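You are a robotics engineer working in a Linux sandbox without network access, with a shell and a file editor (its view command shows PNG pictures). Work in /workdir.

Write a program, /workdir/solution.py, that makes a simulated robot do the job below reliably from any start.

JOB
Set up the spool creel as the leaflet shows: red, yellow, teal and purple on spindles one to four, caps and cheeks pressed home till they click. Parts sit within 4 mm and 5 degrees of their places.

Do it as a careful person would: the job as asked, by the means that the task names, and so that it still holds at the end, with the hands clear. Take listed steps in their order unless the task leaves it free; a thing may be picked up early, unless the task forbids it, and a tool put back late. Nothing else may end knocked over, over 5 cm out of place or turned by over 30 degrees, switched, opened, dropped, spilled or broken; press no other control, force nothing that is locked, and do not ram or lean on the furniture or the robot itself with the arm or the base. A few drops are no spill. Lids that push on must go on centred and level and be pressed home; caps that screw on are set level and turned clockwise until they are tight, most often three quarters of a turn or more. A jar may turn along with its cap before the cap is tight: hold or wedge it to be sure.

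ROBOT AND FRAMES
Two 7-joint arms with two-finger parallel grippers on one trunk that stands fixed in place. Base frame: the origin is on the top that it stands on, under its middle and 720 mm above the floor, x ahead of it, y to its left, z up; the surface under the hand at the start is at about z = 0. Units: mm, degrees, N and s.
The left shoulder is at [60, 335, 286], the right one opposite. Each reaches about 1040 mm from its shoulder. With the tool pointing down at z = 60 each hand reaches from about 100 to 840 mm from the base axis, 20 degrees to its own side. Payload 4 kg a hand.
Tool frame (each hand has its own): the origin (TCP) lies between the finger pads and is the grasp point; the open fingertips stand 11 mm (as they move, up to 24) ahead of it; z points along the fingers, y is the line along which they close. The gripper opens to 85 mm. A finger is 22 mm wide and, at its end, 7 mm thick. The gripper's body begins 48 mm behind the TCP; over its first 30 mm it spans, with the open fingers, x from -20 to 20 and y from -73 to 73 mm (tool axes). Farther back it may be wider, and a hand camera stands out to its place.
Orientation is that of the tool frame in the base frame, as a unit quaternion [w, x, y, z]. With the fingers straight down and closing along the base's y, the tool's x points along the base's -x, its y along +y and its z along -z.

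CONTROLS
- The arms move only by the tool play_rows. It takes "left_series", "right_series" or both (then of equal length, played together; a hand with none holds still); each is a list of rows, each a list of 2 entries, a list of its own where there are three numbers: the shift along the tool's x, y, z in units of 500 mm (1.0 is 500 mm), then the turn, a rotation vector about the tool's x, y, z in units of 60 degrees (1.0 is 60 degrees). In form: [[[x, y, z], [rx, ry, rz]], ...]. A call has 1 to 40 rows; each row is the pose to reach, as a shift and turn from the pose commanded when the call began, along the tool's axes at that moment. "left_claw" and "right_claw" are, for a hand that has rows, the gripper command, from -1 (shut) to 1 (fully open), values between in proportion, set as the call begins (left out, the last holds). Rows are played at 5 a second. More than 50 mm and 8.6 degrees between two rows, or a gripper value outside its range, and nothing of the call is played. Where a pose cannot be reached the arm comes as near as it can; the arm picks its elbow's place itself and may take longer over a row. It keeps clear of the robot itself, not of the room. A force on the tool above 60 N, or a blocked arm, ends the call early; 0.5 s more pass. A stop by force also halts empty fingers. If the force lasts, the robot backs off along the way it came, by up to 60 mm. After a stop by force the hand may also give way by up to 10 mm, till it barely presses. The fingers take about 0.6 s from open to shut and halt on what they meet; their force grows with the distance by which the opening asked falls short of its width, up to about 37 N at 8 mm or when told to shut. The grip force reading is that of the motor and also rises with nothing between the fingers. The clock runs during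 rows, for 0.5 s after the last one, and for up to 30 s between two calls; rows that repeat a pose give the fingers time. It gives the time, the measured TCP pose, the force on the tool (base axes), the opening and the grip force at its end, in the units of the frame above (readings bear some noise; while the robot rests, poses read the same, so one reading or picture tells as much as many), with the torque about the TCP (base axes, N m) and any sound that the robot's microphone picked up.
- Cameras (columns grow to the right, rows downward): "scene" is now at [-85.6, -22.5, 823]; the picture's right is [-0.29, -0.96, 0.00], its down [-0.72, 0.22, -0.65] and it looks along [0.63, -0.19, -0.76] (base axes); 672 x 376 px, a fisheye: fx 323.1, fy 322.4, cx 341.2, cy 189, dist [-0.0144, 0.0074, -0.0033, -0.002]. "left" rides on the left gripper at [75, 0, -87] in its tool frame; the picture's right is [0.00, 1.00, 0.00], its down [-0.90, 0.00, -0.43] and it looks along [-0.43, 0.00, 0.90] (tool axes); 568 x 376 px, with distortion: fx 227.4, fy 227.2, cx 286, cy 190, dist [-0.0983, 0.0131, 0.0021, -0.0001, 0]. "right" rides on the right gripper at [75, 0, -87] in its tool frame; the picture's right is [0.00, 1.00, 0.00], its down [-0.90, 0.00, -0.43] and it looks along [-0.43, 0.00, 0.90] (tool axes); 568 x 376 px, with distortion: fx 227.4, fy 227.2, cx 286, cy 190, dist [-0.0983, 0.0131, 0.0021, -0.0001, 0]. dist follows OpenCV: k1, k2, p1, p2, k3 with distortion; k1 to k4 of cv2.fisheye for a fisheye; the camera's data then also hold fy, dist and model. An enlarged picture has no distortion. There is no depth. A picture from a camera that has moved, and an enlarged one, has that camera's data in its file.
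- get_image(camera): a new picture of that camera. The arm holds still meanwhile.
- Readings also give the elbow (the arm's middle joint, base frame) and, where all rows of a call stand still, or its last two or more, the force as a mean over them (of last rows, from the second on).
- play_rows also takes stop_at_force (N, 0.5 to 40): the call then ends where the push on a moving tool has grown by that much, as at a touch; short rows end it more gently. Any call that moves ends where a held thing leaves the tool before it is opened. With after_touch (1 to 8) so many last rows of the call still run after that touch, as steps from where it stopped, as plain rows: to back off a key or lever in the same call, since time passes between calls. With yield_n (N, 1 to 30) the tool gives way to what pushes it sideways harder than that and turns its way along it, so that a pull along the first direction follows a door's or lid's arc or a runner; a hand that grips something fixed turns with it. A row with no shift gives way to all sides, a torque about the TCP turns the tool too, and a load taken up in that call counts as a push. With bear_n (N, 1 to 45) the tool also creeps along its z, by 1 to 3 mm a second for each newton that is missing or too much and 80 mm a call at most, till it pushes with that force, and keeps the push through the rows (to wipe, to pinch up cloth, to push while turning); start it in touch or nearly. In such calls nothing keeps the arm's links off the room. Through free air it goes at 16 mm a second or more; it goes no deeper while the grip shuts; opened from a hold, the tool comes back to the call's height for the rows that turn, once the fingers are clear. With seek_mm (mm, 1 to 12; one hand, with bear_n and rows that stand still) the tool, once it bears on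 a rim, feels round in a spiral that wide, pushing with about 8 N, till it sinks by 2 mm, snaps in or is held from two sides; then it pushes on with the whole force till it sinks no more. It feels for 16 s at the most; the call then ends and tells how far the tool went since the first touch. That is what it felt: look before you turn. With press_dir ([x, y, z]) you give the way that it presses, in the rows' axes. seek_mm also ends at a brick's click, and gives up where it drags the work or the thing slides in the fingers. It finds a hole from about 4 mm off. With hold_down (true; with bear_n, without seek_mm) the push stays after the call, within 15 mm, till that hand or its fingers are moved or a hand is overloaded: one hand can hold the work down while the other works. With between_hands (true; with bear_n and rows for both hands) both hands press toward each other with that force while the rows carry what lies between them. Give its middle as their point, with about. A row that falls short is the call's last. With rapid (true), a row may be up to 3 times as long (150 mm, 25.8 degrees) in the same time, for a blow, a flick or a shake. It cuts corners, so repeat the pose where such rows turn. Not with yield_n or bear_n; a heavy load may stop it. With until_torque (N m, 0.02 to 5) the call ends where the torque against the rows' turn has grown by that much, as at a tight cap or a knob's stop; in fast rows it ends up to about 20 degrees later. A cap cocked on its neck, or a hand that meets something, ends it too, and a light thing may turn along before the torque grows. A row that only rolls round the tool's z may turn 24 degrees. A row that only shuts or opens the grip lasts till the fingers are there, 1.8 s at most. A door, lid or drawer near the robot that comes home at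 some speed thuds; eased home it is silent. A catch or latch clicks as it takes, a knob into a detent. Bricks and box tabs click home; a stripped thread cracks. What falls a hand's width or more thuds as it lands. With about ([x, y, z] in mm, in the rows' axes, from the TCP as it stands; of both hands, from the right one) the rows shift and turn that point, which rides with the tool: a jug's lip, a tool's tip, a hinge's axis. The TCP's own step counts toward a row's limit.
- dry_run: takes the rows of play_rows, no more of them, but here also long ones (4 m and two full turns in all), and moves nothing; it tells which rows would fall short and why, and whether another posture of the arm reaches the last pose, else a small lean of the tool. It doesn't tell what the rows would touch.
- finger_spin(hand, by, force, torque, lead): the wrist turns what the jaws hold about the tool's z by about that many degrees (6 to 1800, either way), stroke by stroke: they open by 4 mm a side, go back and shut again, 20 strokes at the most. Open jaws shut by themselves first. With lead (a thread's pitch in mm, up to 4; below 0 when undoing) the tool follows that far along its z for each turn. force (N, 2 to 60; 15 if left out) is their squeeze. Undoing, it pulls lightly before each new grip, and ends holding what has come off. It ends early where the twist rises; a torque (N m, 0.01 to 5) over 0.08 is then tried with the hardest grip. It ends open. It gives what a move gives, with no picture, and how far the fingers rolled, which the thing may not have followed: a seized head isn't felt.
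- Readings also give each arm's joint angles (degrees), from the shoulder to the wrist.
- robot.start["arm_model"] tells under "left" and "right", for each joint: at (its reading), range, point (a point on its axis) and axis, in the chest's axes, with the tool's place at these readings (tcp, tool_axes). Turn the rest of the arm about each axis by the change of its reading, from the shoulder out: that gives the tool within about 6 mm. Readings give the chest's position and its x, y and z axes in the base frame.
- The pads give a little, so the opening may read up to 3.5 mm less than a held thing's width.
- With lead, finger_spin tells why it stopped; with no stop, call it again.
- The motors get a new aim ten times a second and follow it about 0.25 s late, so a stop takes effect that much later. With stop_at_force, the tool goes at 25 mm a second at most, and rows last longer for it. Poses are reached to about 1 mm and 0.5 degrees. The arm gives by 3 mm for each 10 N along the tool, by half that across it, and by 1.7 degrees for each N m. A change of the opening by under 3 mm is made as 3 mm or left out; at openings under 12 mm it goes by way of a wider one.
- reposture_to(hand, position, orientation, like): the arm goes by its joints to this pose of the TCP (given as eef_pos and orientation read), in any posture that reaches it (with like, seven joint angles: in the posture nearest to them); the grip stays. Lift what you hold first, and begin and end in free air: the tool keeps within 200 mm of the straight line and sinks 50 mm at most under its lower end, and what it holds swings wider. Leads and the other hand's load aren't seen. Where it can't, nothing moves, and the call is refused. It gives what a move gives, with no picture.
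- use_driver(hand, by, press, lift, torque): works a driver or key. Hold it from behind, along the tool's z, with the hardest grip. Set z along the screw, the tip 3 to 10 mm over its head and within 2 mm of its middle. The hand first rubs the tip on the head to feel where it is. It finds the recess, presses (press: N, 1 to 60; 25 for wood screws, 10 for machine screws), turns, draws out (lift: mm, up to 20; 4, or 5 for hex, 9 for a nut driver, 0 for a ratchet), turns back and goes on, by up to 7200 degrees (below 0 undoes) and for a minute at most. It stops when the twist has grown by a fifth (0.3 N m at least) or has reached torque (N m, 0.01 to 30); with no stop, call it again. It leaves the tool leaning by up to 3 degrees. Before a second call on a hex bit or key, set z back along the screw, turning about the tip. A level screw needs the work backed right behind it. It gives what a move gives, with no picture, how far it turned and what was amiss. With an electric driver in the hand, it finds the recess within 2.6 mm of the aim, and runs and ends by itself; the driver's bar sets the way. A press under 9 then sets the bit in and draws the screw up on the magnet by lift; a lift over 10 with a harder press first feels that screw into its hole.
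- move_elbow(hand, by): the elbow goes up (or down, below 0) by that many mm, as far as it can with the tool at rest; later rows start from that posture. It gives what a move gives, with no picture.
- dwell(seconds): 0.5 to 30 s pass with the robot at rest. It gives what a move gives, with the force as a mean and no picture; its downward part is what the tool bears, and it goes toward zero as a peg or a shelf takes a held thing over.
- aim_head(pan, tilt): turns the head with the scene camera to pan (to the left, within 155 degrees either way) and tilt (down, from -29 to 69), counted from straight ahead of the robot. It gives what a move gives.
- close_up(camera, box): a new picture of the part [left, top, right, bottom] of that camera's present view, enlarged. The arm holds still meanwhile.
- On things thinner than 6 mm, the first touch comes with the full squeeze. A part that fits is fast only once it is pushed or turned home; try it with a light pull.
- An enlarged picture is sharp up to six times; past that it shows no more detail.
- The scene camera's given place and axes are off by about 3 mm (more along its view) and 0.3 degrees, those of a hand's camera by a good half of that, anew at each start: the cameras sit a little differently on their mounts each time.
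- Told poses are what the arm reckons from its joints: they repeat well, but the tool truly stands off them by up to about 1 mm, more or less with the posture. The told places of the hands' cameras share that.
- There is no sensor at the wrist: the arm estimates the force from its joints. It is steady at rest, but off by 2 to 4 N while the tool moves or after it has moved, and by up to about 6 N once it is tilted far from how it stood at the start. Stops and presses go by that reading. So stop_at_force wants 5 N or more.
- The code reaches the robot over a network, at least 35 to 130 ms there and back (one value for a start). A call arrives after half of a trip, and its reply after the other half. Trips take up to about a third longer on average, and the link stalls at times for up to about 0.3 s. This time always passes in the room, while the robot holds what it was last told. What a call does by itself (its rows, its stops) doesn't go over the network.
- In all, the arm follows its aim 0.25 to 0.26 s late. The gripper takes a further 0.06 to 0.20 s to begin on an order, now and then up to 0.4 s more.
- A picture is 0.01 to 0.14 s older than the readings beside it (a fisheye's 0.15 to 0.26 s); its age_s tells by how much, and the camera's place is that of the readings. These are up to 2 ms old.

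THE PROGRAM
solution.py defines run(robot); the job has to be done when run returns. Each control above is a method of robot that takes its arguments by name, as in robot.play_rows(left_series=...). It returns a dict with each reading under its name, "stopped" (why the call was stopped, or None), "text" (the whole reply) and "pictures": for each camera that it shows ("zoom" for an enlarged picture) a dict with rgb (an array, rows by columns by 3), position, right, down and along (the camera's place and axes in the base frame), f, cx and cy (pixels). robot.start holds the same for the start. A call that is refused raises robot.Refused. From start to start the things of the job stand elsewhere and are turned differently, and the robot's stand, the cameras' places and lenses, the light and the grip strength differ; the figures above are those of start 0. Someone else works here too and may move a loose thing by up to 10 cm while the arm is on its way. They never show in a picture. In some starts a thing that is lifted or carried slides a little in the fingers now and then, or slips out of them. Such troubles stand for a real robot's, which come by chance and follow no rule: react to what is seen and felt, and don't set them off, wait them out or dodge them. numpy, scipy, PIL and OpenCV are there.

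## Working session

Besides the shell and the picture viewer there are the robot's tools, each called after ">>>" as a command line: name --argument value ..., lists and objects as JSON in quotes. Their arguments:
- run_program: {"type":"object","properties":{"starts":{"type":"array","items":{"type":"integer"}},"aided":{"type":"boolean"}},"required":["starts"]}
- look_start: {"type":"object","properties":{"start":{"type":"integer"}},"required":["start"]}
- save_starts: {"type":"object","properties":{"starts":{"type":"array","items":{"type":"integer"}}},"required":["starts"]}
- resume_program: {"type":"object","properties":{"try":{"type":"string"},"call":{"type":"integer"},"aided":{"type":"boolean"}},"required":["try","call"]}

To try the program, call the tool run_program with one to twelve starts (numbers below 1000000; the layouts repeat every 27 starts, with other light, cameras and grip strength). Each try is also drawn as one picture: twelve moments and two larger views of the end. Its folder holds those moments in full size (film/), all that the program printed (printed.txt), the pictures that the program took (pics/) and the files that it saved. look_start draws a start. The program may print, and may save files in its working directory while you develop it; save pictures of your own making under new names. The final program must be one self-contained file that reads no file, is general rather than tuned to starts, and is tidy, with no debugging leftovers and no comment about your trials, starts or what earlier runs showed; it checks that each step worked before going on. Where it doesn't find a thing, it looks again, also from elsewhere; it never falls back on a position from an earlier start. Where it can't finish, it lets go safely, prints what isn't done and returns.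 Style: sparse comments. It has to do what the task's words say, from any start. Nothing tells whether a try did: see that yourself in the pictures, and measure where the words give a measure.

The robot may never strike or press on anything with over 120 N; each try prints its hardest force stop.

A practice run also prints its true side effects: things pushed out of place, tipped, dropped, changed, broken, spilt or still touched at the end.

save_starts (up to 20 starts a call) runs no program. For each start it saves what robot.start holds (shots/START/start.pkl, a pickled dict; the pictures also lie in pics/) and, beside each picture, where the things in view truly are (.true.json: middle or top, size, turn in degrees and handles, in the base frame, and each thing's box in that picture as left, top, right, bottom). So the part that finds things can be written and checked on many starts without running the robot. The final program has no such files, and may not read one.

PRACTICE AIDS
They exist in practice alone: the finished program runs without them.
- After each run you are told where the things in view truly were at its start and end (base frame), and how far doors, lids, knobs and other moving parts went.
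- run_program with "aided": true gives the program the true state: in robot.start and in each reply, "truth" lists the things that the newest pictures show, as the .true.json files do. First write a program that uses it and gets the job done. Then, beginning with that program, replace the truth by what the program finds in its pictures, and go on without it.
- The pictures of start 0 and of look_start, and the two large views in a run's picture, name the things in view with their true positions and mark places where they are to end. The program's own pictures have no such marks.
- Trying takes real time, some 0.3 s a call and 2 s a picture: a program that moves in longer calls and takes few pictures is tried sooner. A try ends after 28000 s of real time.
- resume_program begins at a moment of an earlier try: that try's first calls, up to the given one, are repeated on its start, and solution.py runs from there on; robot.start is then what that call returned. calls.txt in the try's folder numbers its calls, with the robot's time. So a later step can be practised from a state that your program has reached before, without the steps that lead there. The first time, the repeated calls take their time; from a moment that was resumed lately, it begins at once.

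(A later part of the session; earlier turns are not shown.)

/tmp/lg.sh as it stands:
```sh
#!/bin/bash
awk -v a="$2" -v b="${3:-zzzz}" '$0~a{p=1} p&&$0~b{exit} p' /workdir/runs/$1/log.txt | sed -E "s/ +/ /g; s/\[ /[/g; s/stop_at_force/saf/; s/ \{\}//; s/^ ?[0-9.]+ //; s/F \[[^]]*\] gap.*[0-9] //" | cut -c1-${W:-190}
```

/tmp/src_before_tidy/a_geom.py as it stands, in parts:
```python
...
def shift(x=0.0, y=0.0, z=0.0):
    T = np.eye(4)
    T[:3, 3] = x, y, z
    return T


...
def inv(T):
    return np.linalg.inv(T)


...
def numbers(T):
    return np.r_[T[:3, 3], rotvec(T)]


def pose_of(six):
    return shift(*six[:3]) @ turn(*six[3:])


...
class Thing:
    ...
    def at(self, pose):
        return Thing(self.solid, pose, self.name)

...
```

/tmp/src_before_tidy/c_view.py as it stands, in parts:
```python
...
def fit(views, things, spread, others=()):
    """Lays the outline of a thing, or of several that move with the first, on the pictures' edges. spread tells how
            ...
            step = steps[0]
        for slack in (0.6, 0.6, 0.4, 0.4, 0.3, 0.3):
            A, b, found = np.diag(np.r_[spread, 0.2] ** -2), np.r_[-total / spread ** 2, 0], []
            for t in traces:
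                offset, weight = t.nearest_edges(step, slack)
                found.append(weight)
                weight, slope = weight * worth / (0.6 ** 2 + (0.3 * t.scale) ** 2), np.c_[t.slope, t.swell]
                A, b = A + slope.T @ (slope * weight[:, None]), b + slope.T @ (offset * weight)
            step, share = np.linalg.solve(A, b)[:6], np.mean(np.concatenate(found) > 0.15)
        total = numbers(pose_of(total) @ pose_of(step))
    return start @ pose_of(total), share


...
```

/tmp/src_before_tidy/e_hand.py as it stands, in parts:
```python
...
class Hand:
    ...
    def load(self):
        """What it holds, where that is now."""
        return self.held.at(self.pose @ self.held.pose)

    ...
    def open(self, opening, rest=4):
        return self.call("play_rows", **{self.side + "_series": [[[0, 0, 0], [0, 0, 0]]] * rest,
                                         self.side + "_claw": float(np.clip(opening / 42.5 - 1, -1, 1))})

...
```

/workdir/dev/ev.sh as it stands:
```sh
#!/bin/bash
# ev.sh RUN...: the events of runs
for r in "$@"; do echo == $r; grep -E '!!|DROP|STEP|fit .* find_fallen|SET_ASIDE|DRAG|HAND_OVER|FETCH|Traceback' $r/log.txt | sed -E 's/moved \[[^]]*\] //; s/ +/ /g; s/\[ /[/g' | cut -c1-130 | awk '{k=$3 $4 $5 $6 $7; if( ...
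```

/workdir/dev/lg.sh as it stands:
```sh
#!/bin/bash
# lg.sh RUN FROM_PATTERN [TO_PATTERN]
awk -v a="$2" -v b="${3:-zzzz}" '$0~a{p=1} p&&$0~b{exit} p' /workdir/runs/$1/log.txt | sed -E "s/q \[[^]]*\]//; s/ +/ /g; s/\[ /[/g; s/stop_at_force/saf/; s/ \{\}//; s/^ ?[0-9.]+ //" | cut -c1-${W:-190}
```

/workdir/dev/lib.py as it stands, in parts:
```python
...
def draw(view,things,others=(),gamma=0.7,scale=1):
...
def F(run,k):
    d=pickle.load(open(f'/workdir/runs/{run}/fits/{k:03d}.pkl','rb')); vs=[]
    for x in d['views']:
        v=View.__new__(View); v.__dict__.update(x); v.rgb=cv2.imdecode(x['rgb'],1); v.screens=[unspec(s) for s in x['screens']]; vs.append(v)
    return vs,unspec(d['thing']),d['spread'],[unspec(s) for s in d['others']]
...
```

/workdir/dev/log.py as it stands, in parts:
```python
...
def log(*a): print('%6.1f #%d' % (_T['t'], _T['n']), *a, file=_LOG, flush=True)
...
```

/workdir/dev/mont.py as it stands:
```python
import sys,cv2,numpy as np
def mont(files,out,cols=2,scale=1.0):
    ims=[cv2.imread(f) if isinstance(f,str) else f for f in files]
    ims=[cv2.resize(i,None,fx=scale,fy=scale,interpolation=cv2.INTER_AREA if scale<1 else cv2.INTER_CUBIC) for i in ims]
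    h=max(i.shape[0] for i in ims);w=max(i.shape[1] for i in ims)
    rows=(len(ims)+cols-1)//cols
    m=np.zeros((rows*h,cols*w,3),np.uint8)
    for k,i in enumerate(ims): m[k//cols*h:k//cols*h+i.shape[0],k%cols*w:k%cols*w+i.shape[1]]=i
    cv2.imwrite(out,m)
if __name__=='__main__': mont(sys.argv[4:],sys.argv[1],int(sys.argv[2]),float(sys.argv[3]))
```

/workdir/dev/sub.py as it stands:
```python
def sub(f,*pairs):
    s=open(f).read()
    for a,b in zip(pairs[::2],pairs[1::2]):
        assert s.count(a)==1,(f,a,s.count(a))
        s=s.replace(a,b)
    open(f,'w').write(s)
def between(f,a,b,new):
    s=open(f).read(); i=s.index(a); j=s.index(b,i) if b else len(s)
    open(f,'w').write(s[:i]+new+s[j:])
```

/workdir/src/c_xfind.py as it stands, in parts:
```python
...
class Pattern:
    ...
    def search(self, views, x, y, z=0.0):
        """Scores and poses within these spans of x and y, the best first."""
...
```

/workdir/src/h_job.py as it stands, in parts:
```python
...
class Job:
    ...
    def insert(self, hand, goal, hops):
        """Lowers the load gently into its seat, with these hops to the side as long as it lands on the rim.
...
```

View /tmp/m.png

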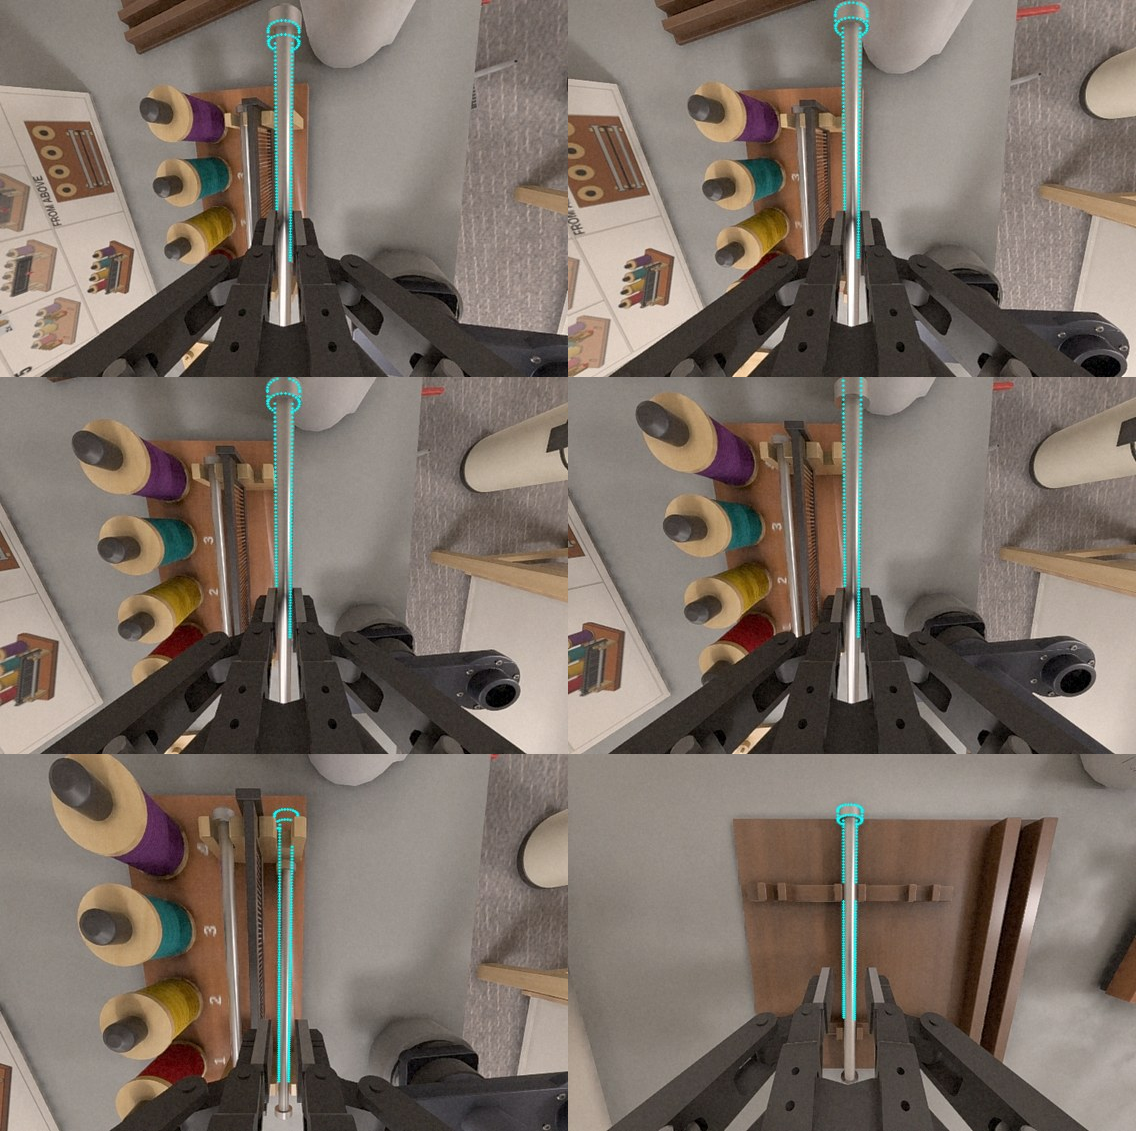

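```bash
cd /workdir; cat dev/lib.py | head -60; cat > /tmp/t.py <<'EOF'
from lib import *
import re
for run in sorted(os.listdir('/workdir/runs')):
    if run[:3] not in ('029', '030', '031', '034'): continue
    L = open(f'/workdir/runs/{run}/log.txt').read().split('\n'); out = []
    for i, l in enumerate(L):
        m = re.search(r'#(\d+) +fit (\d+) check_load\* bar share ([\d.]+) moved \[([^]]*)\]', l)
        if m and 'check_load' not in L[i - 1]:
            j = i
            while 'check_load' in L[j] or 'genexpr' in L[j]: j += 1
            nxt = next((x for x in L[j:] if re.search(r' insert [\d.]+s|AIM|check_load', x)), '')
            mv = np.array(m[4].split(), float)
            out.append('%s:%s x%+.1f p%+.1f n%d %s' % (m[2], m[3], mv[0], mv[4], j - i, 'MISS' if 'MISS' in nxt else ''))
    print(run, ' | '.join(out))
EOF
dev/py /tmp/t.py
```

```text
import glob,pickle,os,sys,json,time
import numpy as np
np.set_printoptions(precision=2,suppress=True,linewidth=170)
for _f in sorted(glob.glob('/workdir/src/?_*.py')): exec(compile(open(_f).read(),_f,'exec'))
from mont import mont
def P(n,d): return pickle.load(open(f'/workdir/runs/{d}/{n}.pkl','rb'))
def draw(view,things,others=(),gamma=0.7,scale=1):
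    im=(255*(view.rgb[...,::-1]/255.)**gamma).astype('u1').copy()
    im=cv2.resize(im,None,fx=scale,fy=scale,interpolation=cv2.INTER_CUBIC)
    for t in things:
        Pp,tn,out=t.solid.outline(apply(inv(t.pose),view.eye))
        seen=view.sees(apply(t.pose,Pp+.35*out),[*things,*others])
        for u in view.project(apply(t.pose,Pp[seen])):
            u=(u+.5)*scale-.5
            cv2.circle(im,(int(round(u[0]*16)),int(round(u[1]*16))),14,(255,255,0),-1,cv2.LINE_AA,4)
    return im
def show(T): return np.r_[T[:3,3],rotvec(T)]
def V(n,d):
    v=View.__new__(View); v.__dict__.update(P(n,d))
    if d=='008_start0': v.centre=v.centre-.5
    if hasattr(v,'tool'): v.screens=[Thing(fingers(round(v.gap)),v.tool)]
    return v
def bundle(make,dims,free,groups,T0,prior=(1.5,1.5,1.5,.2,.2,.2),others=(),iters=6,first=(2,2,2,.3,.3,.7)):
    """fit dims and one pose per group of views"""
    dims=dict(dims); T0s=T0 if isinstance(T0,list) else [T0]*len(groups)
    poses=[fit(g,Thing(make(**dims),T),first,others)[0].pose for g,T in zip(groups,T0s)]
    n=len(free); prior=np.array(prior)
    for it in range(iters):
        S=make(**dims); A=np.eye(n+6*len(groups))*1e-1; b=np.zeros(len(A)); res=[]
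        for gi,g in enumerate(groups):
            sl=slice(n+6*gi,n+6*gi+6); A[sl,sl]+=np.diag(prior**-2.); b[sl]-=show(inv(T0s[gi])@poses[gi])/prior**2
            for v in g:
                t=Trace(v,Thing(S,poses[gi]),others,np.array([1,1,1,0,0,0.]))
                if len(t.pixels)<4: continue
                off,w=t.nearest_edges(np.zeros(6),[1,.8,.6,.4,.3,.3,.3,.3][it]); w=w/(0.5**2+(0.15*t.scale)**2)
                Pp=t.P; own=np.argmin([np.abs(p.distance(Pp))+np.abs(np.sort(np.abs(np.abs(Pp-p.middle)-p.half),1)[:,1] if p.axis is None else 0)+(0 if p.drawn else 9) for p in S.pieces],0)
                J=np.zeros((len(Pp),len(A))); J[:,sl]=t.slope
                for k,name in enumerate(free):
                    S2=make(**{**dims,name:dims[name]+.1})
                    m=np.array([p.middle for p in S.pieces])[own];h=np.array([p.half for p in S.pieces])[own]
                    m2=np.array([p.middle for p in S2.pieces])[own];h2=np.array([p.half for p in S2.pieces])[own]
                    J[:,k]=((v.project(apply(poses[gi],m2+(Pp-m)/h*h2))-t.pixels)*t.normals).sum(1)*10
                A+=J.T@(J*w[:,None]); b+=J.T@(off*w); res.append(np.sqrt(np.sum(w*(off/t.scale)**2)/w.sum()))
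        x=np.linalg.solve(A,b)
        for k,name in enumerate(free): dims[name]+=x[k]
        poses=[T@shift(*x[n+6*i:n+6*i+3])@turn(*x[n+6*i+3:n+6*i+6]) for i,T in enumerate(poses)]
    sd=np.sqrt(np.diag(np.linalg.inv(A)))
    print({k:'%.2f+-%.2f'%(dims[k],sd[i]) for i,k in enumerate(free)},'rms',np.array(res))
    for T in poses: print('  ',show(T))
    return make(**dims),poses
def truth(s):
    out=[]
    for f in sorted(glob.glob(f'/workdir/shots/{s}/pics/*.true.json')):
        for t in json.load(open(f))['things']:
            if not any(o['name']==t['name'] and o['centre']==t['centre'] for o in out): out.append(t)
    return out
SURV=(0,1,3,7,11,12,13,14,16,17,18,19)
def unspec(s):
    sol,pose,name=s
    if isinstance(sol,str): sol=globals()[sol]
029_start54 123:0.84 x+0.8 p-0.1 n2  | 131:0.95 x-0.4 p+0.2 n1 
029_start55 168:0.87 x+0.7 p-0.1 n1  | 184:0.94 x+0.3 p-0.1 n1 
029_start56 151:0.90 x-1.1 p-0.0 n1  | 175:0.75 x-0.3 p-0.2 n10 
029_start57 179:0.90 x-1.1 p-0.1 n1  | 203:0.72 x+0.2 p-0.1 n10 
029_start58 147:0.83 x+0.6 p-0.2 n2  | 172:0.97 x-0.1 p+0.6 n1 
029_start59 140:0.88 x+1.6 p+0.1 n1  | 164:0.99 x+2.0 p+0.4 n1 
029_start60 149:0.97 x+1.6 p+0.1 n1  | 173:0.71 x-0.6 p-0.2 n10 
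029_start61 193:0.92 x+2.3 p+0.3 n1  | 217:0.90 x+0.3 p+0.1 n1 
029_start62 126:0.94 x-1.0 p-0.2 n1  | 132:0.96 x-0.1 p+0.3 n1 
029_start63 193:0.98 x-1.3 p+0.3 n1  | 200:0.94 x-1.0 p+0.5 n1 
029_start64 163:0.84 x+0.8 p+0.0 n2  | 170:0.93 x-0.8 p+0.2 n1 
029_start65 230:0.85 x-0.3 p-0.2 n1  | 245:0.84 x+0.4 p-0.3 n2 
030_start66 350:0.82 x-0.3 p+0.1 n4  | 377:0.90 x-0.2 p-0.2 n4 
030_start67 376:0.86 x-0.3 p-0.3 n3  | 394:0.90 x-0.1 p-0.1 n4 
030_start68 527:0.88 x+1.0 p-0.1 n3  | 545:0.83 x+0.3 p-0.0 n5 
030_start69 486:0.94 x+1.8 p-0.1 n3  | 496:0.89 x+0.2 p-0.2 n4 
030_start70 683:0.84 x+0.1 p-0.2 n4  | 692:0.85 x+1.5 p-0.3 n4 
030_start71 387:0.99 x-0.5 p-0.1 n3  | 397:0.91 x+2.3 p-0.3 n3 
030_start72 629:0.90 x-1.0 p-0.0 n3  | 638:0.90 x-0.1 p+0.2 n4 
030_start73 343:0.91 x+0.7 p+0.2 n4  | 352:0.97 x+0.1 p-0.2 n4 
031_start28 
031_start30 
031_start32 
031_start35 
031_start38 
031_start40 
034_start28 369:0.85 x+0.3 p-0.3 n3  | 403:0.98 x-0.0 p-0.0 n3 
034_start32 787:0.86 x+1.3 p-0.1 n3  | 796:0.74 x+1.0 p+0.1 n13 MISS | 810:0.83 x-0.6 p+0.5 n5 MISS | 816:0.70 x-0.2 p+0.2 n13  | 830:0.83 x+0.0 p-0.0 n4 
034_start36 344:0.93 x+0.1 p+0.2 n3  | 398:0.82 x+0.2 p+0.1 n5 
034_start41 482:0.97 x-0.9 p-0.2 n3  | 750:0.86 x-0.0 p-0.3 n3 
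034_start56 509:0.89 x-0.5 p-0.0 n3  | 535:0.80 x+0.2 p+0.2 n5 
034_start61 493:0.95 x+2.0 p+0.3 n3  | 519:0.91 x+0.4 p+0.1 n4 
034_start63 516:0.99 x-0.5 p+0.2 n3  | 533:0.96 x-0.5 p+0.6 n3 
034_start70 
```

```bash
cd /workdir; sed -n 60,90p dev/lib.py; cat > /tmp/e.py <<'EOF'
import sys; sys.path.insert(0, 'dev')
from sub import *
sub('src/c_view.py', '''            step, share = np.linalg.solve(A, b)[:6], np.mean(np.concatenate(found) > 0.15)
        total = numbers(pose_of(total) @ pose_of(step))
    return start @ pose_of(total), share
''', '''            step = np.linalg.solve(A, b)[:6]
        total = numbers(pose_of(total) @ pose_of(step))
    found = np.concatenate(found) > 0.15
    ends = np.concatenate([np.abs(t.slope[:, 0]) > 0.4 * t.scale for t in traces])
    global LAST; LAST = found.mean(), found[ends].sum() / max(ends.sum(), 1), ends.sum()
    return start @ pose_of(total), found.mean()
''')
EOF
cp -r src /tmp/src_before_ends; python3 /tmp/e.py
```

```text
    if isinstance(sol,str): sol=globals()[sol]
    else: sol=Solid(*[Piece(*zip(m-h,m+h),axis=a,cut=c,drawn=d) for m,h,a,c,d in sol])
    return Thing(sol,pose,name)
def F(run,k):
    d=pickle.load(open(f'/workdir/runs/{run}/fits/{k:03d}.pkl','rb')); vs=[]
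    for x in d['views']:
        v=View.__new__(View); v.__dict__.update(x); v.rgb=cv2.imdecode(x['rgb'],1); v.screens=[unspec(s) for s in x['screens']]; vs.append(v)
    return vs,unspec(d['thing']),d['spread'],[unspec(s) for s in d['others']]
def load_job(run,n):
    d=pickle.load(open(f'/workdir/runs/{run}/state/{n}.pkl','rb'))
    class R: pass
    r=R(); r.start={**d['start'],'pictures':{}}
    for s in ('left','right'):
        arm=Arm(r.start,s); T=arm.forward(PARKED[None])[0][0]
        r.start.update({s+'_eef_pos':T[:3,3],s+'_orientation':np.roll(Rotation.from_matrix(T[:3,:3]).as_quat(),1),s+'_joint angles':PARKED,s+'_finger_gap':30})
    job=Job(r); b=job.bench
    b.fixtures={k:unspec(t) for k,t in d['fixtures'].items()}; b.spots,b.unseen=d['spots'],d['unseen']
    for k in ('room','loose','racked','fallen','placed'): setattr(b,k,[unspec(t) for t in d.get(k,())])
    return job
```

```bash
cd /workdir; cat > /tmp/t.py <<'EOF'
from lib import *
import lib, re
from multiprocessing import Pool
jobs = []
for run in sorted(os.listdir('/workdir/runs')):
    if run[:3] not in ('029', '030', '031', '034'): continue
    L = open(f'/workdir/runs/{run}/log.txt').read().split('\n'); seen = set()
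    for l in L:
        m = re.search(r'#(\d+) +fit (\d+) (check_load|examine|fetch)\* (bar|reed) share', l)
        if m and (m[1], m[3]) not in seen: seen.add((m[1], m[3])); jobs.append((run, int(m[2]), m[3], m[4]))
def one(j):
    vs, t, sp, ot = F(j[0], j[1]); pose, _ = fit(vs, t, sp, ot); r = [lib.LAST]
    for x in (-16, -8, 8, 16):
        p, _ = fit(vs, t.at(pose @ shift(x)), sp, ot); r.append(lib.LAST if abs((inv(pose) @ p)[0, 3]) > 4 else (0, 0, 0))
    return (*j, len(vs), np.array(r))
with Pool(os.cpu_count()) as pool: res = pool.map(one, jobs)
pickle.dump(res, open('/tmp/ends.pkl', 'wb'))
for what in ('bar', 'reed'):
    for who, nv in (('fetch', 1), ('fetch', 2), ('check_load', 1), ('examine', 1), ('examine', 2)):
        R = np.array([r[-1] for r in res if r[2:5] == (who, what, nv)])
        if not len(R): continue
        q = lambda a: np.percentile(a, [0, 5, 25, 50]).round(2); Q = lambda a: np.percentile(a, [50, 75, 95, 100]).round(2)
        print(what, who, nv, len(R), 'all', q(R[:, 0, 0]), 'ends', q(R[:, 0, 1]), 'n', q(R[:, 0, 2]), '| false all', Q(R[:, 1:, 0].max(1)), 'ends', Q(R[:, 1:, 1].max(1)))
EOF
time dev/py /tmp/t.py; nproc
```

```text
bar fetch 1 84 all [0.5  0.66 0.89 0.92] ends [0.23 0.39 0.68 0.76] n [ 4.  21.  34.  45.5] | false all [0.87 0.9  0.94 0.96] ends [0.58 0.66 0.84 0.92]
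bar fetch 2 65 all [0.53 0.67 0.88 0.93] ends [0.32 0.47 0.67 0.78] n [ 9. 43. 68. 78.] | false all [0.88 0.9  0.93 0.94] ends [0.56 0.59 0.64 0.77]
bar check_load 1 57 all [0.7  0.72 0.84 0.89] ends [0.   0.42 0.89 0.95] n [ 0.  17.6 18.  21. ] | false all [0.85 0.89 0.96 0.98] ends [0.59 0.66 0.75 1.  ]
bar examine 1 55 all [0.59 0.67 0.77 0.87] ends [0.   0.53 0.71 0.84] n [ 0. 19. 20. 22.] | false all [0.87 0.93 0.97 0.98] ends [0.66 0.72 0.77 0.83]
bar examine 2 55 all [0.64 0.67 0.77 0.83] ends [0.44 0.52 0.71 0.82] n [34.  45.  52.5 55. ] | false all [0.78 0.83 0.88 0.91] ends [0.52 0.58 0.66 0.69]
reed fetch 1 46 all [0.85 0.87 0.93 0.96] ends [0.5  0.79 0.97 1.  ] n [8.  8.  8.  9.5] | false all [0.91 0.93 0.96 0.99] ends [0.62 0.75 0.85 0.88]
reed fetch 2 45 all [0.8  0.88 0.94 0.95] ends [0.61 0.83 0.95 1.  ] n [16. 16. 16. 17.] | false all [0.89 0.91 0.95 0.98] ends [0.56 0.69 0.75 0.75]
reed check_load 1 43 all [0.77 0.9  0.92 0.95] ends [0.33 0.51 0.75 1.  ] n [3. 7. 8. 8.] | false all [0.86 0.88 0.94 0.97] ends [0.71 0.75 1.   1.  ]
reed examine 1 35 all [0.94 0.95 0.98 0.99] ends [0.17 0.78 1.   1.  ] n [6. 6. 6. 6.] | false all [0.93 0.94 0.96 0.98] ends [0.67 0.67 1.   1.  ]
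reed examine 2 35 all [0.52 0.93 0.95 0.97] ends [0.46 0.71 0.83 0.89] n [63.  65.7 77.5 84. ] | false all [0.87 0.89 0.89 0.91] ends [0.57 0.62 0.66 0.77]
2
real	5m41.890s
user	11m16.620s
sys	0m1.275s
```

```bash
cd /workdir; cat > /tmp/t.py <<'EOF'
import pickle, numpy as np
np.set_printoptions(precision=2, suppress=True, linewidth=170)
res = pickle.load(open('/tmp/ends.pkl', 'rb'))
for w in (0.33, 0.5):
  for what in ('bar', 'reed'):
    for who, nv in (('fetch', 2), ('check_load', 1), ('examine', 2)):
        rr = [r for r in res if r[2:5] == (who, what, nv)]; R = np.array([r[-1] for r in rr])
        c = R[..., 0] * (1 - w) + R[..., 1] * w; d = c[:, 0] - c[:, 1:].max(1)
        print(w, what, who, 'true', np.sort(c[:, 0])[:7], 'margin', np.sort(d)[:6], np.percentile(d, [25, 50]))
for r in res:
    R = r[-1]; c = R[:, :2].mean(1)
    if (r[2] != 'examine' or r[4] == 2) and (c[0] < 0.63 or c[0] < c[1:].max() - 0.06): print(*r[:5], R[0], R[1:][c[1:].argmax()])
EOF
dev/py /tmp/t.py
```

```text
0.33 bar fetch true [0.46 0.52 0.55 0.6  0.66 0.67 0.71] margin [-0.19 -0.1  -0.09 -0.06 -0.05  0.  ] [0.06 0.1 ]
0.33 bar check_load true [0.56 0.59 0.63 0.65 0.68 0.72 0.78] margin [-0.22 -0.18 -0.15 -0.01 -0.01  0.06] [0.11 0.16]
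0.33 bar examine true [0.61 0.62 0.63 0.63 0.64 0.65 0.69] margin [-0.03 -0.03  0.    0.01  0.02  0.02] [0.09 0.13]
0.33 reed fetch true [0.74 0.87 0.88 0.88 0.9  0.93 0.93] margin [0.04 0.09 0.1  0.1  0.1  0.11] [0.14 0.17]
0.33 reed check_load true [0.67 0.75 0.77 0.77 0.82 0.82 0.85] margin [-0.05 -0.05 -0.05 -0.04 -0.03  0.02] [0.1  0.15]
0.33 reed examine true [0.5  0.83 0.88 0.88 0.9  0.91 0.91] margin [0.   0.1  0.11 0.12 0.12 0.13] [0.14 0.18]
0.5 bar fetch true [0.42 0.48 0.54 0.56 0.61 0.64 0.71] margin [-0.25 -0.14 -0.11 -0.07 -0.07 -0.01] [0.08 0.13]
0.5 bar check_load true [0.42 0.49 0.52 0.59 0.66 0.73 0.78] margin [-0.34 -0.22 -0.19 -0.01 -0.    0.06] [0.14 0.21]
0.5 bar examine true [0.57 0.58 0.6  0.61 0.63 0.66 0.68] margin [-0.04 -0.04 -0.    0.03  0.03  0.03] [0.13 0.17]
0.5 reed fetch true [0.71 0.86 0.86 0.88 0.88 0.91 0.92] margin [0.04 0.13 0.14 0.14 0.14 0.15] [0.17 0.21]
0.5 reed check_load true [0.61 0.64 0.7  0.76 0.77 0.77 0.83] margin [-0.13 -0.1  -0.09 -0.07 -0.06  0.  ] [0.11 0.18]
0.5 reed examine true [0.49 0.79 0.84 0.85 0.88 0.89 0.89] margin [0.   0.12 0.13 0.14 0.14 0.16] [0.17 0.22]
029_start54 116 check_load reed 1 [0.95 0.75 8.  ] [0.88 1.   1.  ]
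029_start56 163 examine bar 2 [ 0.64  0.61 59.  ] [ 0.64  0.56 54.  ]
029_start56 175 check_load bar 1 [ 0.74  0.3  30.  ] [ 0.81  0.61 18.  ]
029_start63 185 fetch reed 1 [0.95 0.5  8.  ] [0.88 0.88 8.  ]
029_start65 233 examine bar 2 [ 0.7   0.52 54.  ] [ 0.68  0.54 74.  ]
031_start38 67 check_load reed 1 [0.92 0.62 8.  ] [0.8 1.  3. ]
031_start40 99 check_load reed 1 [ 0.77  0.46 68.  ] [ 0.78  0.56 68.  ]
034_start28 403 check_load bar 1 [0.98 0.   0.  ] [0.98 0.   0.  ]
034_start32 796 check_load bar 1 [ 0.72  0.45 31.  ] [ 0.84  0.77 30.  ]
034_start32 830 check_load bar 1 [0.84 0.   0.  ] [ 0.82  0.71 24.  ]
034_start32 845 examine bar 2 [ 0.72  0.44 52.  ] [ 0.73  0.52 46.  ]
034_start32 855 fetch bar 1 [ 0.92  0.38 16.  ] [ 0.92  0.57 23.  ]
034_start32 883 fetch bar 1 [ 0.83  0.59 29.  ] [ 0.86  0.7  30.  ]
034_start32 885 fetch bar 2 [ 0.66  0.46 52.  ] [ 0.71  0.65 62.  ]
034_start32 916 fetch bar 1 [ 0.7   0.62 21.  ] [ 0.78  0.72 25.  ]
034_start32 926 fetch bar 2 [ 0.58  0.49 41.  ] [ 0.61  0.61 51.  ]
034_start32 936 fetch bar 1 [0.84 0.5  4.  ] [0.83 0.67 3.  ]
034_start32 938 fetch bar 2 [0.78 0.44 9.  ] [0.79 0.57 7.  ]
034_start32 982 examine bar 2 [ 0.68  0.46 65.  ] [ 0.7   0.52 67.  ]
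034_start41 611 fetch bar 1 [ 0.51  0.38 16.  ] [ 0.57  0.75 28.  ]
034_start41 621 fetch bar 1 [ 0.5   0.76 21.  ] [ 0.61  0.62 21.  ]
034_start41 631 fetch bar 2 [ 0.53  0.32 25.  ] [ 0.54  0.58 67.  ]
034_start41 675 fetch bar 1 [ 0.58  0.32 28.  ] [ 0.8   0.57 21.  ]
034_start41 738 fetch bar 1 [ 0.82  0.36 36.  ] [ 0.92  0.92 36.  ]
034_start41 740 fetch bar 2 [ 0.6   0.36 69.  ] [ 0.69  0.77 43.  ]
034_start56 475 check_load reed 1 [0.92 0.75 8.  ] [0.94 0.88 8.  ]
034_start56 484 examine reed 2 [ 0.52  0.46 63.  ] [ 0.52  0.46 57.  ]
034_start56 523 examine bar 2 [ 0.64  0.56 59.  ] [ 0.68  0.45 55.  ]
034_start61 480 check_load reed 1 [0.77 0.75 8.  ] [0.72 1.   3.  ]
034_start70 294 fetch bar 1 [ 0.66  0.23 48.  ] [ 0.81  0.52 46.  ]
034_start70 353 fetch bar 1 [ 0.86  0.58 60.  ] [ 0.9   0.88 60.  ]
034_start70 355 fetch bar 1 [ 0.88  0.73 52.  ] [ 0.94  0.84 50.  ]
```

```bash
cd /workdir; cat > /tmp/t.py <<'EOF'
from lib import *
import lib
ims = []
for run, k in (('029_start56', 163), ('029_start65', 233), ('034_start56', 523), ('034_start56', 484)):
    vs, t, sp, ot = F(run, k); pose, s = fit(vs, t, sp, ot)
    for v in vs:
        print(run, k, fit([v], t.at(pose), np.array(sp) / 10, ot)[1], lib.LAST)
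        ims.append(draw(v, [t.at(pose)], ot))
mont(ims, '/tmp/m.png', 2)
EOF
dev/py /tmp/t.py
```

```text
029_start56 163 0.6008064516129032 (np.float64(0.6008064516129032), np.float64(0.5416666666666666), np.int64(24))
029_start56 163 0.6693548387096774 (np.float64(0.6693548387096774), np.float64(0.6571428571428571), np.int64(35))
029_start65 233 0.9180327868852459 (np.float64(0.9180327868852459), np.float64(0.5), np.int64(22))
029_start65 233 0.4898785425101215 (np.float64(0.4898785425101215), np.float64(0.5625), np.int64(32))
034_start56 523 0.5853658536585366 (np.float64(0.5853658536585366), np.float64(0.4583333333333333), np.int64(24))
034_start56 523 0.7016129032258065 (np.float64(0.7016129032258065), np.float64(0.6285714285714286), np.int64(35))
034_start56 484 0.9603174603174603 (np.float64(0.9603174603174603), np.float64(0.3333333333333333), np.int64(6))
034_start56 484 0.32342007434944237 (np.float64(0.32342007434944237), np.float64(0.5), np.int64(56))
```

View /tmp/m.png

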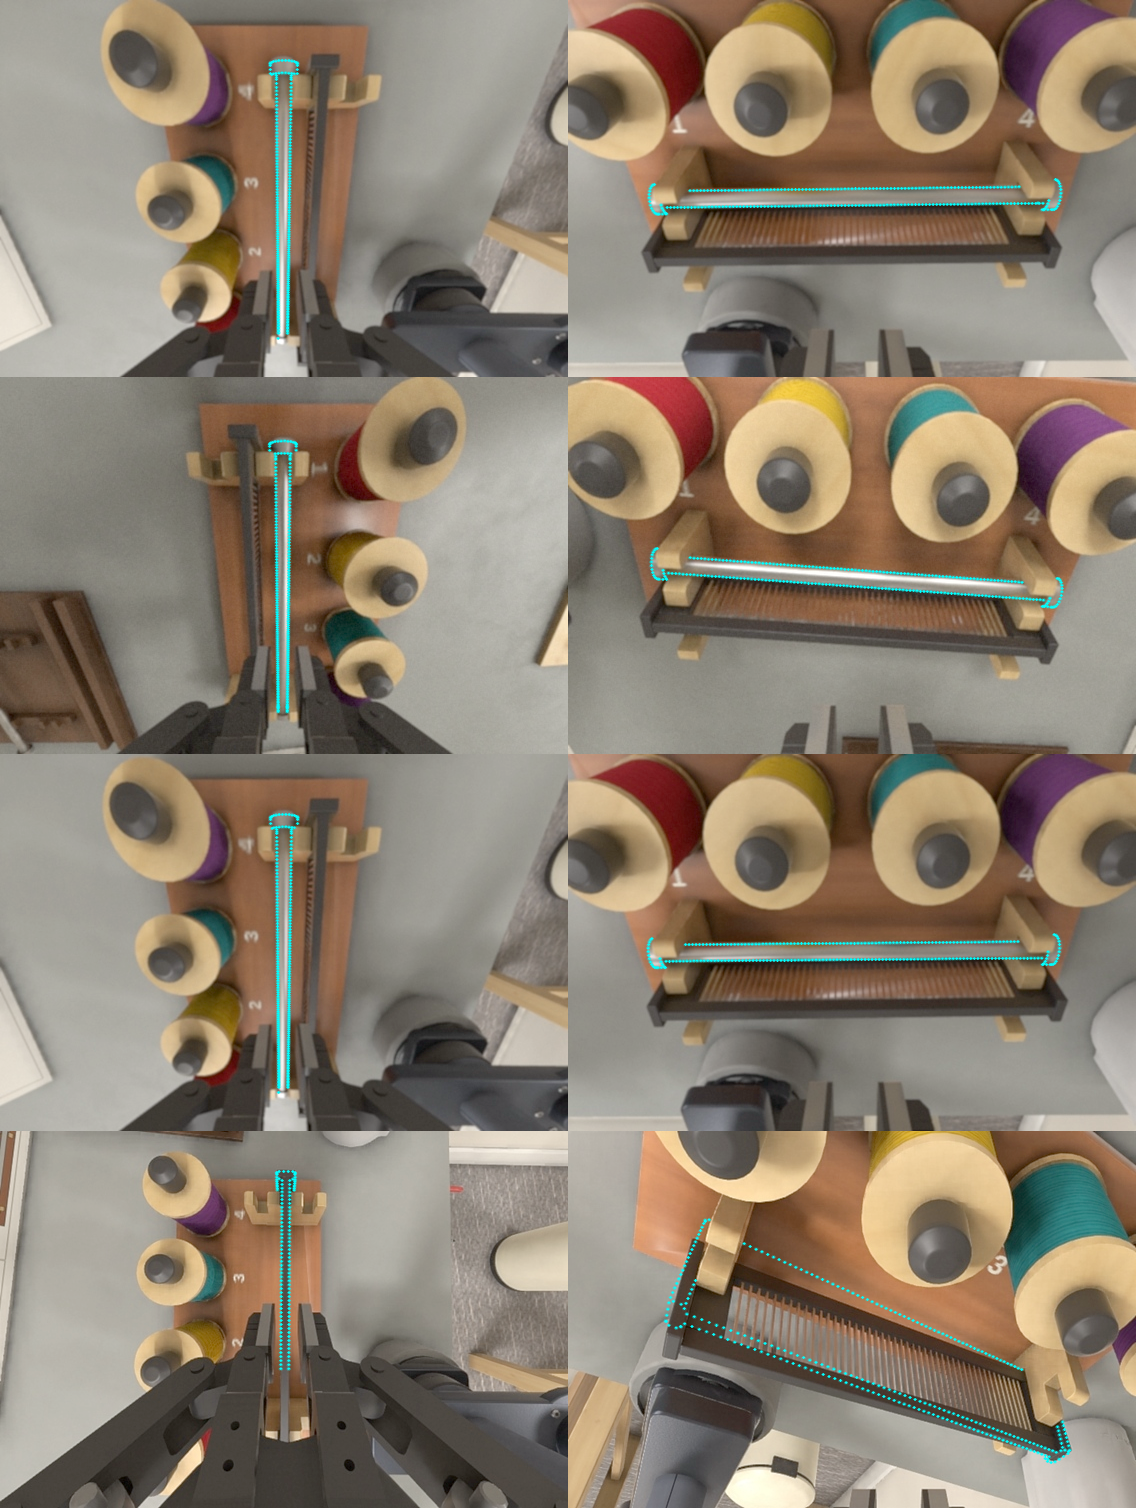

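```bash
cd /workdir; N=200 dev/ev.sh runs/034_start70 | sed -n '/STEP bar/,$p' | head -50; W=150 dev/lg.sh 034_start70 'STEP bar' | grep -E "STOP|DROP|!!|pick " | head -24 | sed -E 's/moved \[[^]]*\] //'
```

```text
1274.1 #590 STEP bar 
1307.0 #603 DROP bar [245.13 -105.69 148.29]
1310.5 #605 !! aim Lost the bar was dropped
1330.7 #612 fit 268 find_fallen bar share 0.95 at [253.22 -115.46 33.81] 11.3 err [-0.78 -1.46 -0.19]
1330.7 #612 DRAG bar
1358.8 #620 !! take Lost the bar lies where the fingers can't take it
1373.1 #624 fit 292 find_fallen bar share 0.33 at [202.65 -112.65 32.74] 8.9 err [-27.35 -5.65 -1.26]
1373.1 #624 fit 293 find_fallen bar share 0.63 at [203. -112.32 35.07] 8.7 err [-27. -5.32 1.07]
1373.1 #624 FETCH bar left 
1390.4 #631 !! fetch Hiccup there is no room for the fingers at the bar
1390.4 #631 FETCH bar right 
1414.9 #640 !! fetch Hiccup the hand met something
1417.0 #641 DRAG bar
1417.0 #641 !! drag Lost the bar is where the fingers can't get at it
1444.4 #649 fit 322 find_fallen bar share 0.73 at [234.68 -108.13 33.93] 9.1 err [4.68 -1.13 -0.07]
1444.4 #649 DRAG bar
1483.1 #661 !! take Lost the bar lies where the fingers can't take it
1496.1 #665 fit 341 find_fallen bar share 0.55 at [212.92 -107.33 30.9 ] 12.1 err [3.92 -0.33 -2.1 ]
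1508.4 #668 fit 352 find_fallen bar share 0.83 at [215.68 -106.64 34.21] 12.6 err [6.68 0.36 1.21]
1508.4 #668 FETCH bar left 
1543.3 #676 !! fetch Hiccup the hand met something
1544.8 #677 FETCH bar left 
1563.3 #682 !! fetch Hiccup the hand met something
1564.9 #683 FETCH bar left 
1576.1 #687 !! fetch Hiccup the hand met something
1577.5 #688 FETCH bar left 
1596.7 #693 !! fetch Hiccup the hand met something
1598.1 #694 FETCH bar left 
1609.0 #698 !! fetch Hiccup the hand met something
1610.4 #699 FETCH bar right 
1638.9 #708 !! fetch Hiccup the hand met something
1640.5 #709 FETCH bar right 
1659.5 #714 !! fetch Hiccup the hand met something
1661.2 #715 FETCH bar right 
1673.6 #719 !! fetch Hiccup the hand met something
1675.2 #720 FETCH bar left 
1703.4 #729 !! fetch Hiccup the hand met something
1705.0 #730 FETCH bar right 
1728.3 #739 !! fetch Hiccup the hand met something
1729.7 #740 FETCH bar left 
1752.0 #749 !! fetch Hiccup the hand met something
1753.4 #750 FETCH bar right 
1778.5 #760 !! fetch Hiccup the hand met something
1780.2 #761 FETCH bar left 
1812.6 #771 !! fetch Hiccup the hand met something
1814.0 #772 FETCH bar left 
1833.4 #777 !! fetch Hiccup the hand met something
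#590 pick 0.4s (np.float64(27.6), 'left', [74.0, 56.0, 0.0, 45.0, 1.0, 65.0, 87.0], 'spin', 0, 'tilt', 0, 'w', 9.5)
#603 DROP bar [245.13 -105.69 148.29]
#605 !! aim Lost the bar was dropped
#612 pick 0.7s none
#612 pick 0.7s none
#616 play r touch 6 {'saf': 8} [256.7 -116.3 63.4] F [-1.9 0.9 -0.6] gap 0.0 19.8 STOP
#620 !! take Lost the bar lies where the fingers can't take it
#624 pick 0.6s none
#624 pick 0.6s (np.float64(39.5), 'left', [77.0, 34.0, -30.0, 94.0, 37.0, 68.0, -130.0], 'spin', 180, 'tilt', 20, 'w', 9.5)
#624 pick 0.6s (np.float64(40.2), 'left', [68.0, 38.0, -45.0, 94.0, 45.0, 74.0, 43.0], 'spin', 0, 'tilt', 20, 'w', 9.5)
#624 pick 0.1s (np.float64(29.8), 'right', [46.0, 30.0, -30.0, 99.0, 18.0, 56.0, 97.0], 'spin', 0, 'tilt', 0, 'w', 9.5)
#631 !! fetch Hiccup there is no room for the fingers at the bar
#631 pick 0.6s none
#631 pick 0.7s (np.float64(142.9), 'right', [41.0, 25.0, -75.0, 132.0, 41.0, 70.0, -132.0], 'spin', 180, 'tilt', 20, 'w', 9.5)
#631 pick 0.7s (np.float64(106.1), 'right', [41.0, 25.0, -75.0, 132.0, 41.0, 70.0, 48.0], 'spin', 0, 'tilt', 20, 'w', 9.5)
#631 pick 0.2s (np.float64(29.7), 'right', [46.0, 30.0, -30.0, 99.0, 18.0, 56.0, 97.0], 'spin', 0, 'tilt', 0, 'w', 9.5)
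#640 play r approach 8 {'saf': 10} [133.1 -118. 110.9] F [-1.5 -0.3 4. ] gap 14.4 0.0 STOP
#640 !! fetch Hiccup the hand met something
#641 pick 0.7s none
#641 pick 0.8s none
#641 !! drag Lost the bar is where the fingers can't get at it
#649 pick 0.6s none
#649 pick 0.6s none
#657 play r touch 6 {'saf': 8} [237. -107.7 64.7] F [0.8 0.3 0.7] gap 0.0 20.3 STOP
```

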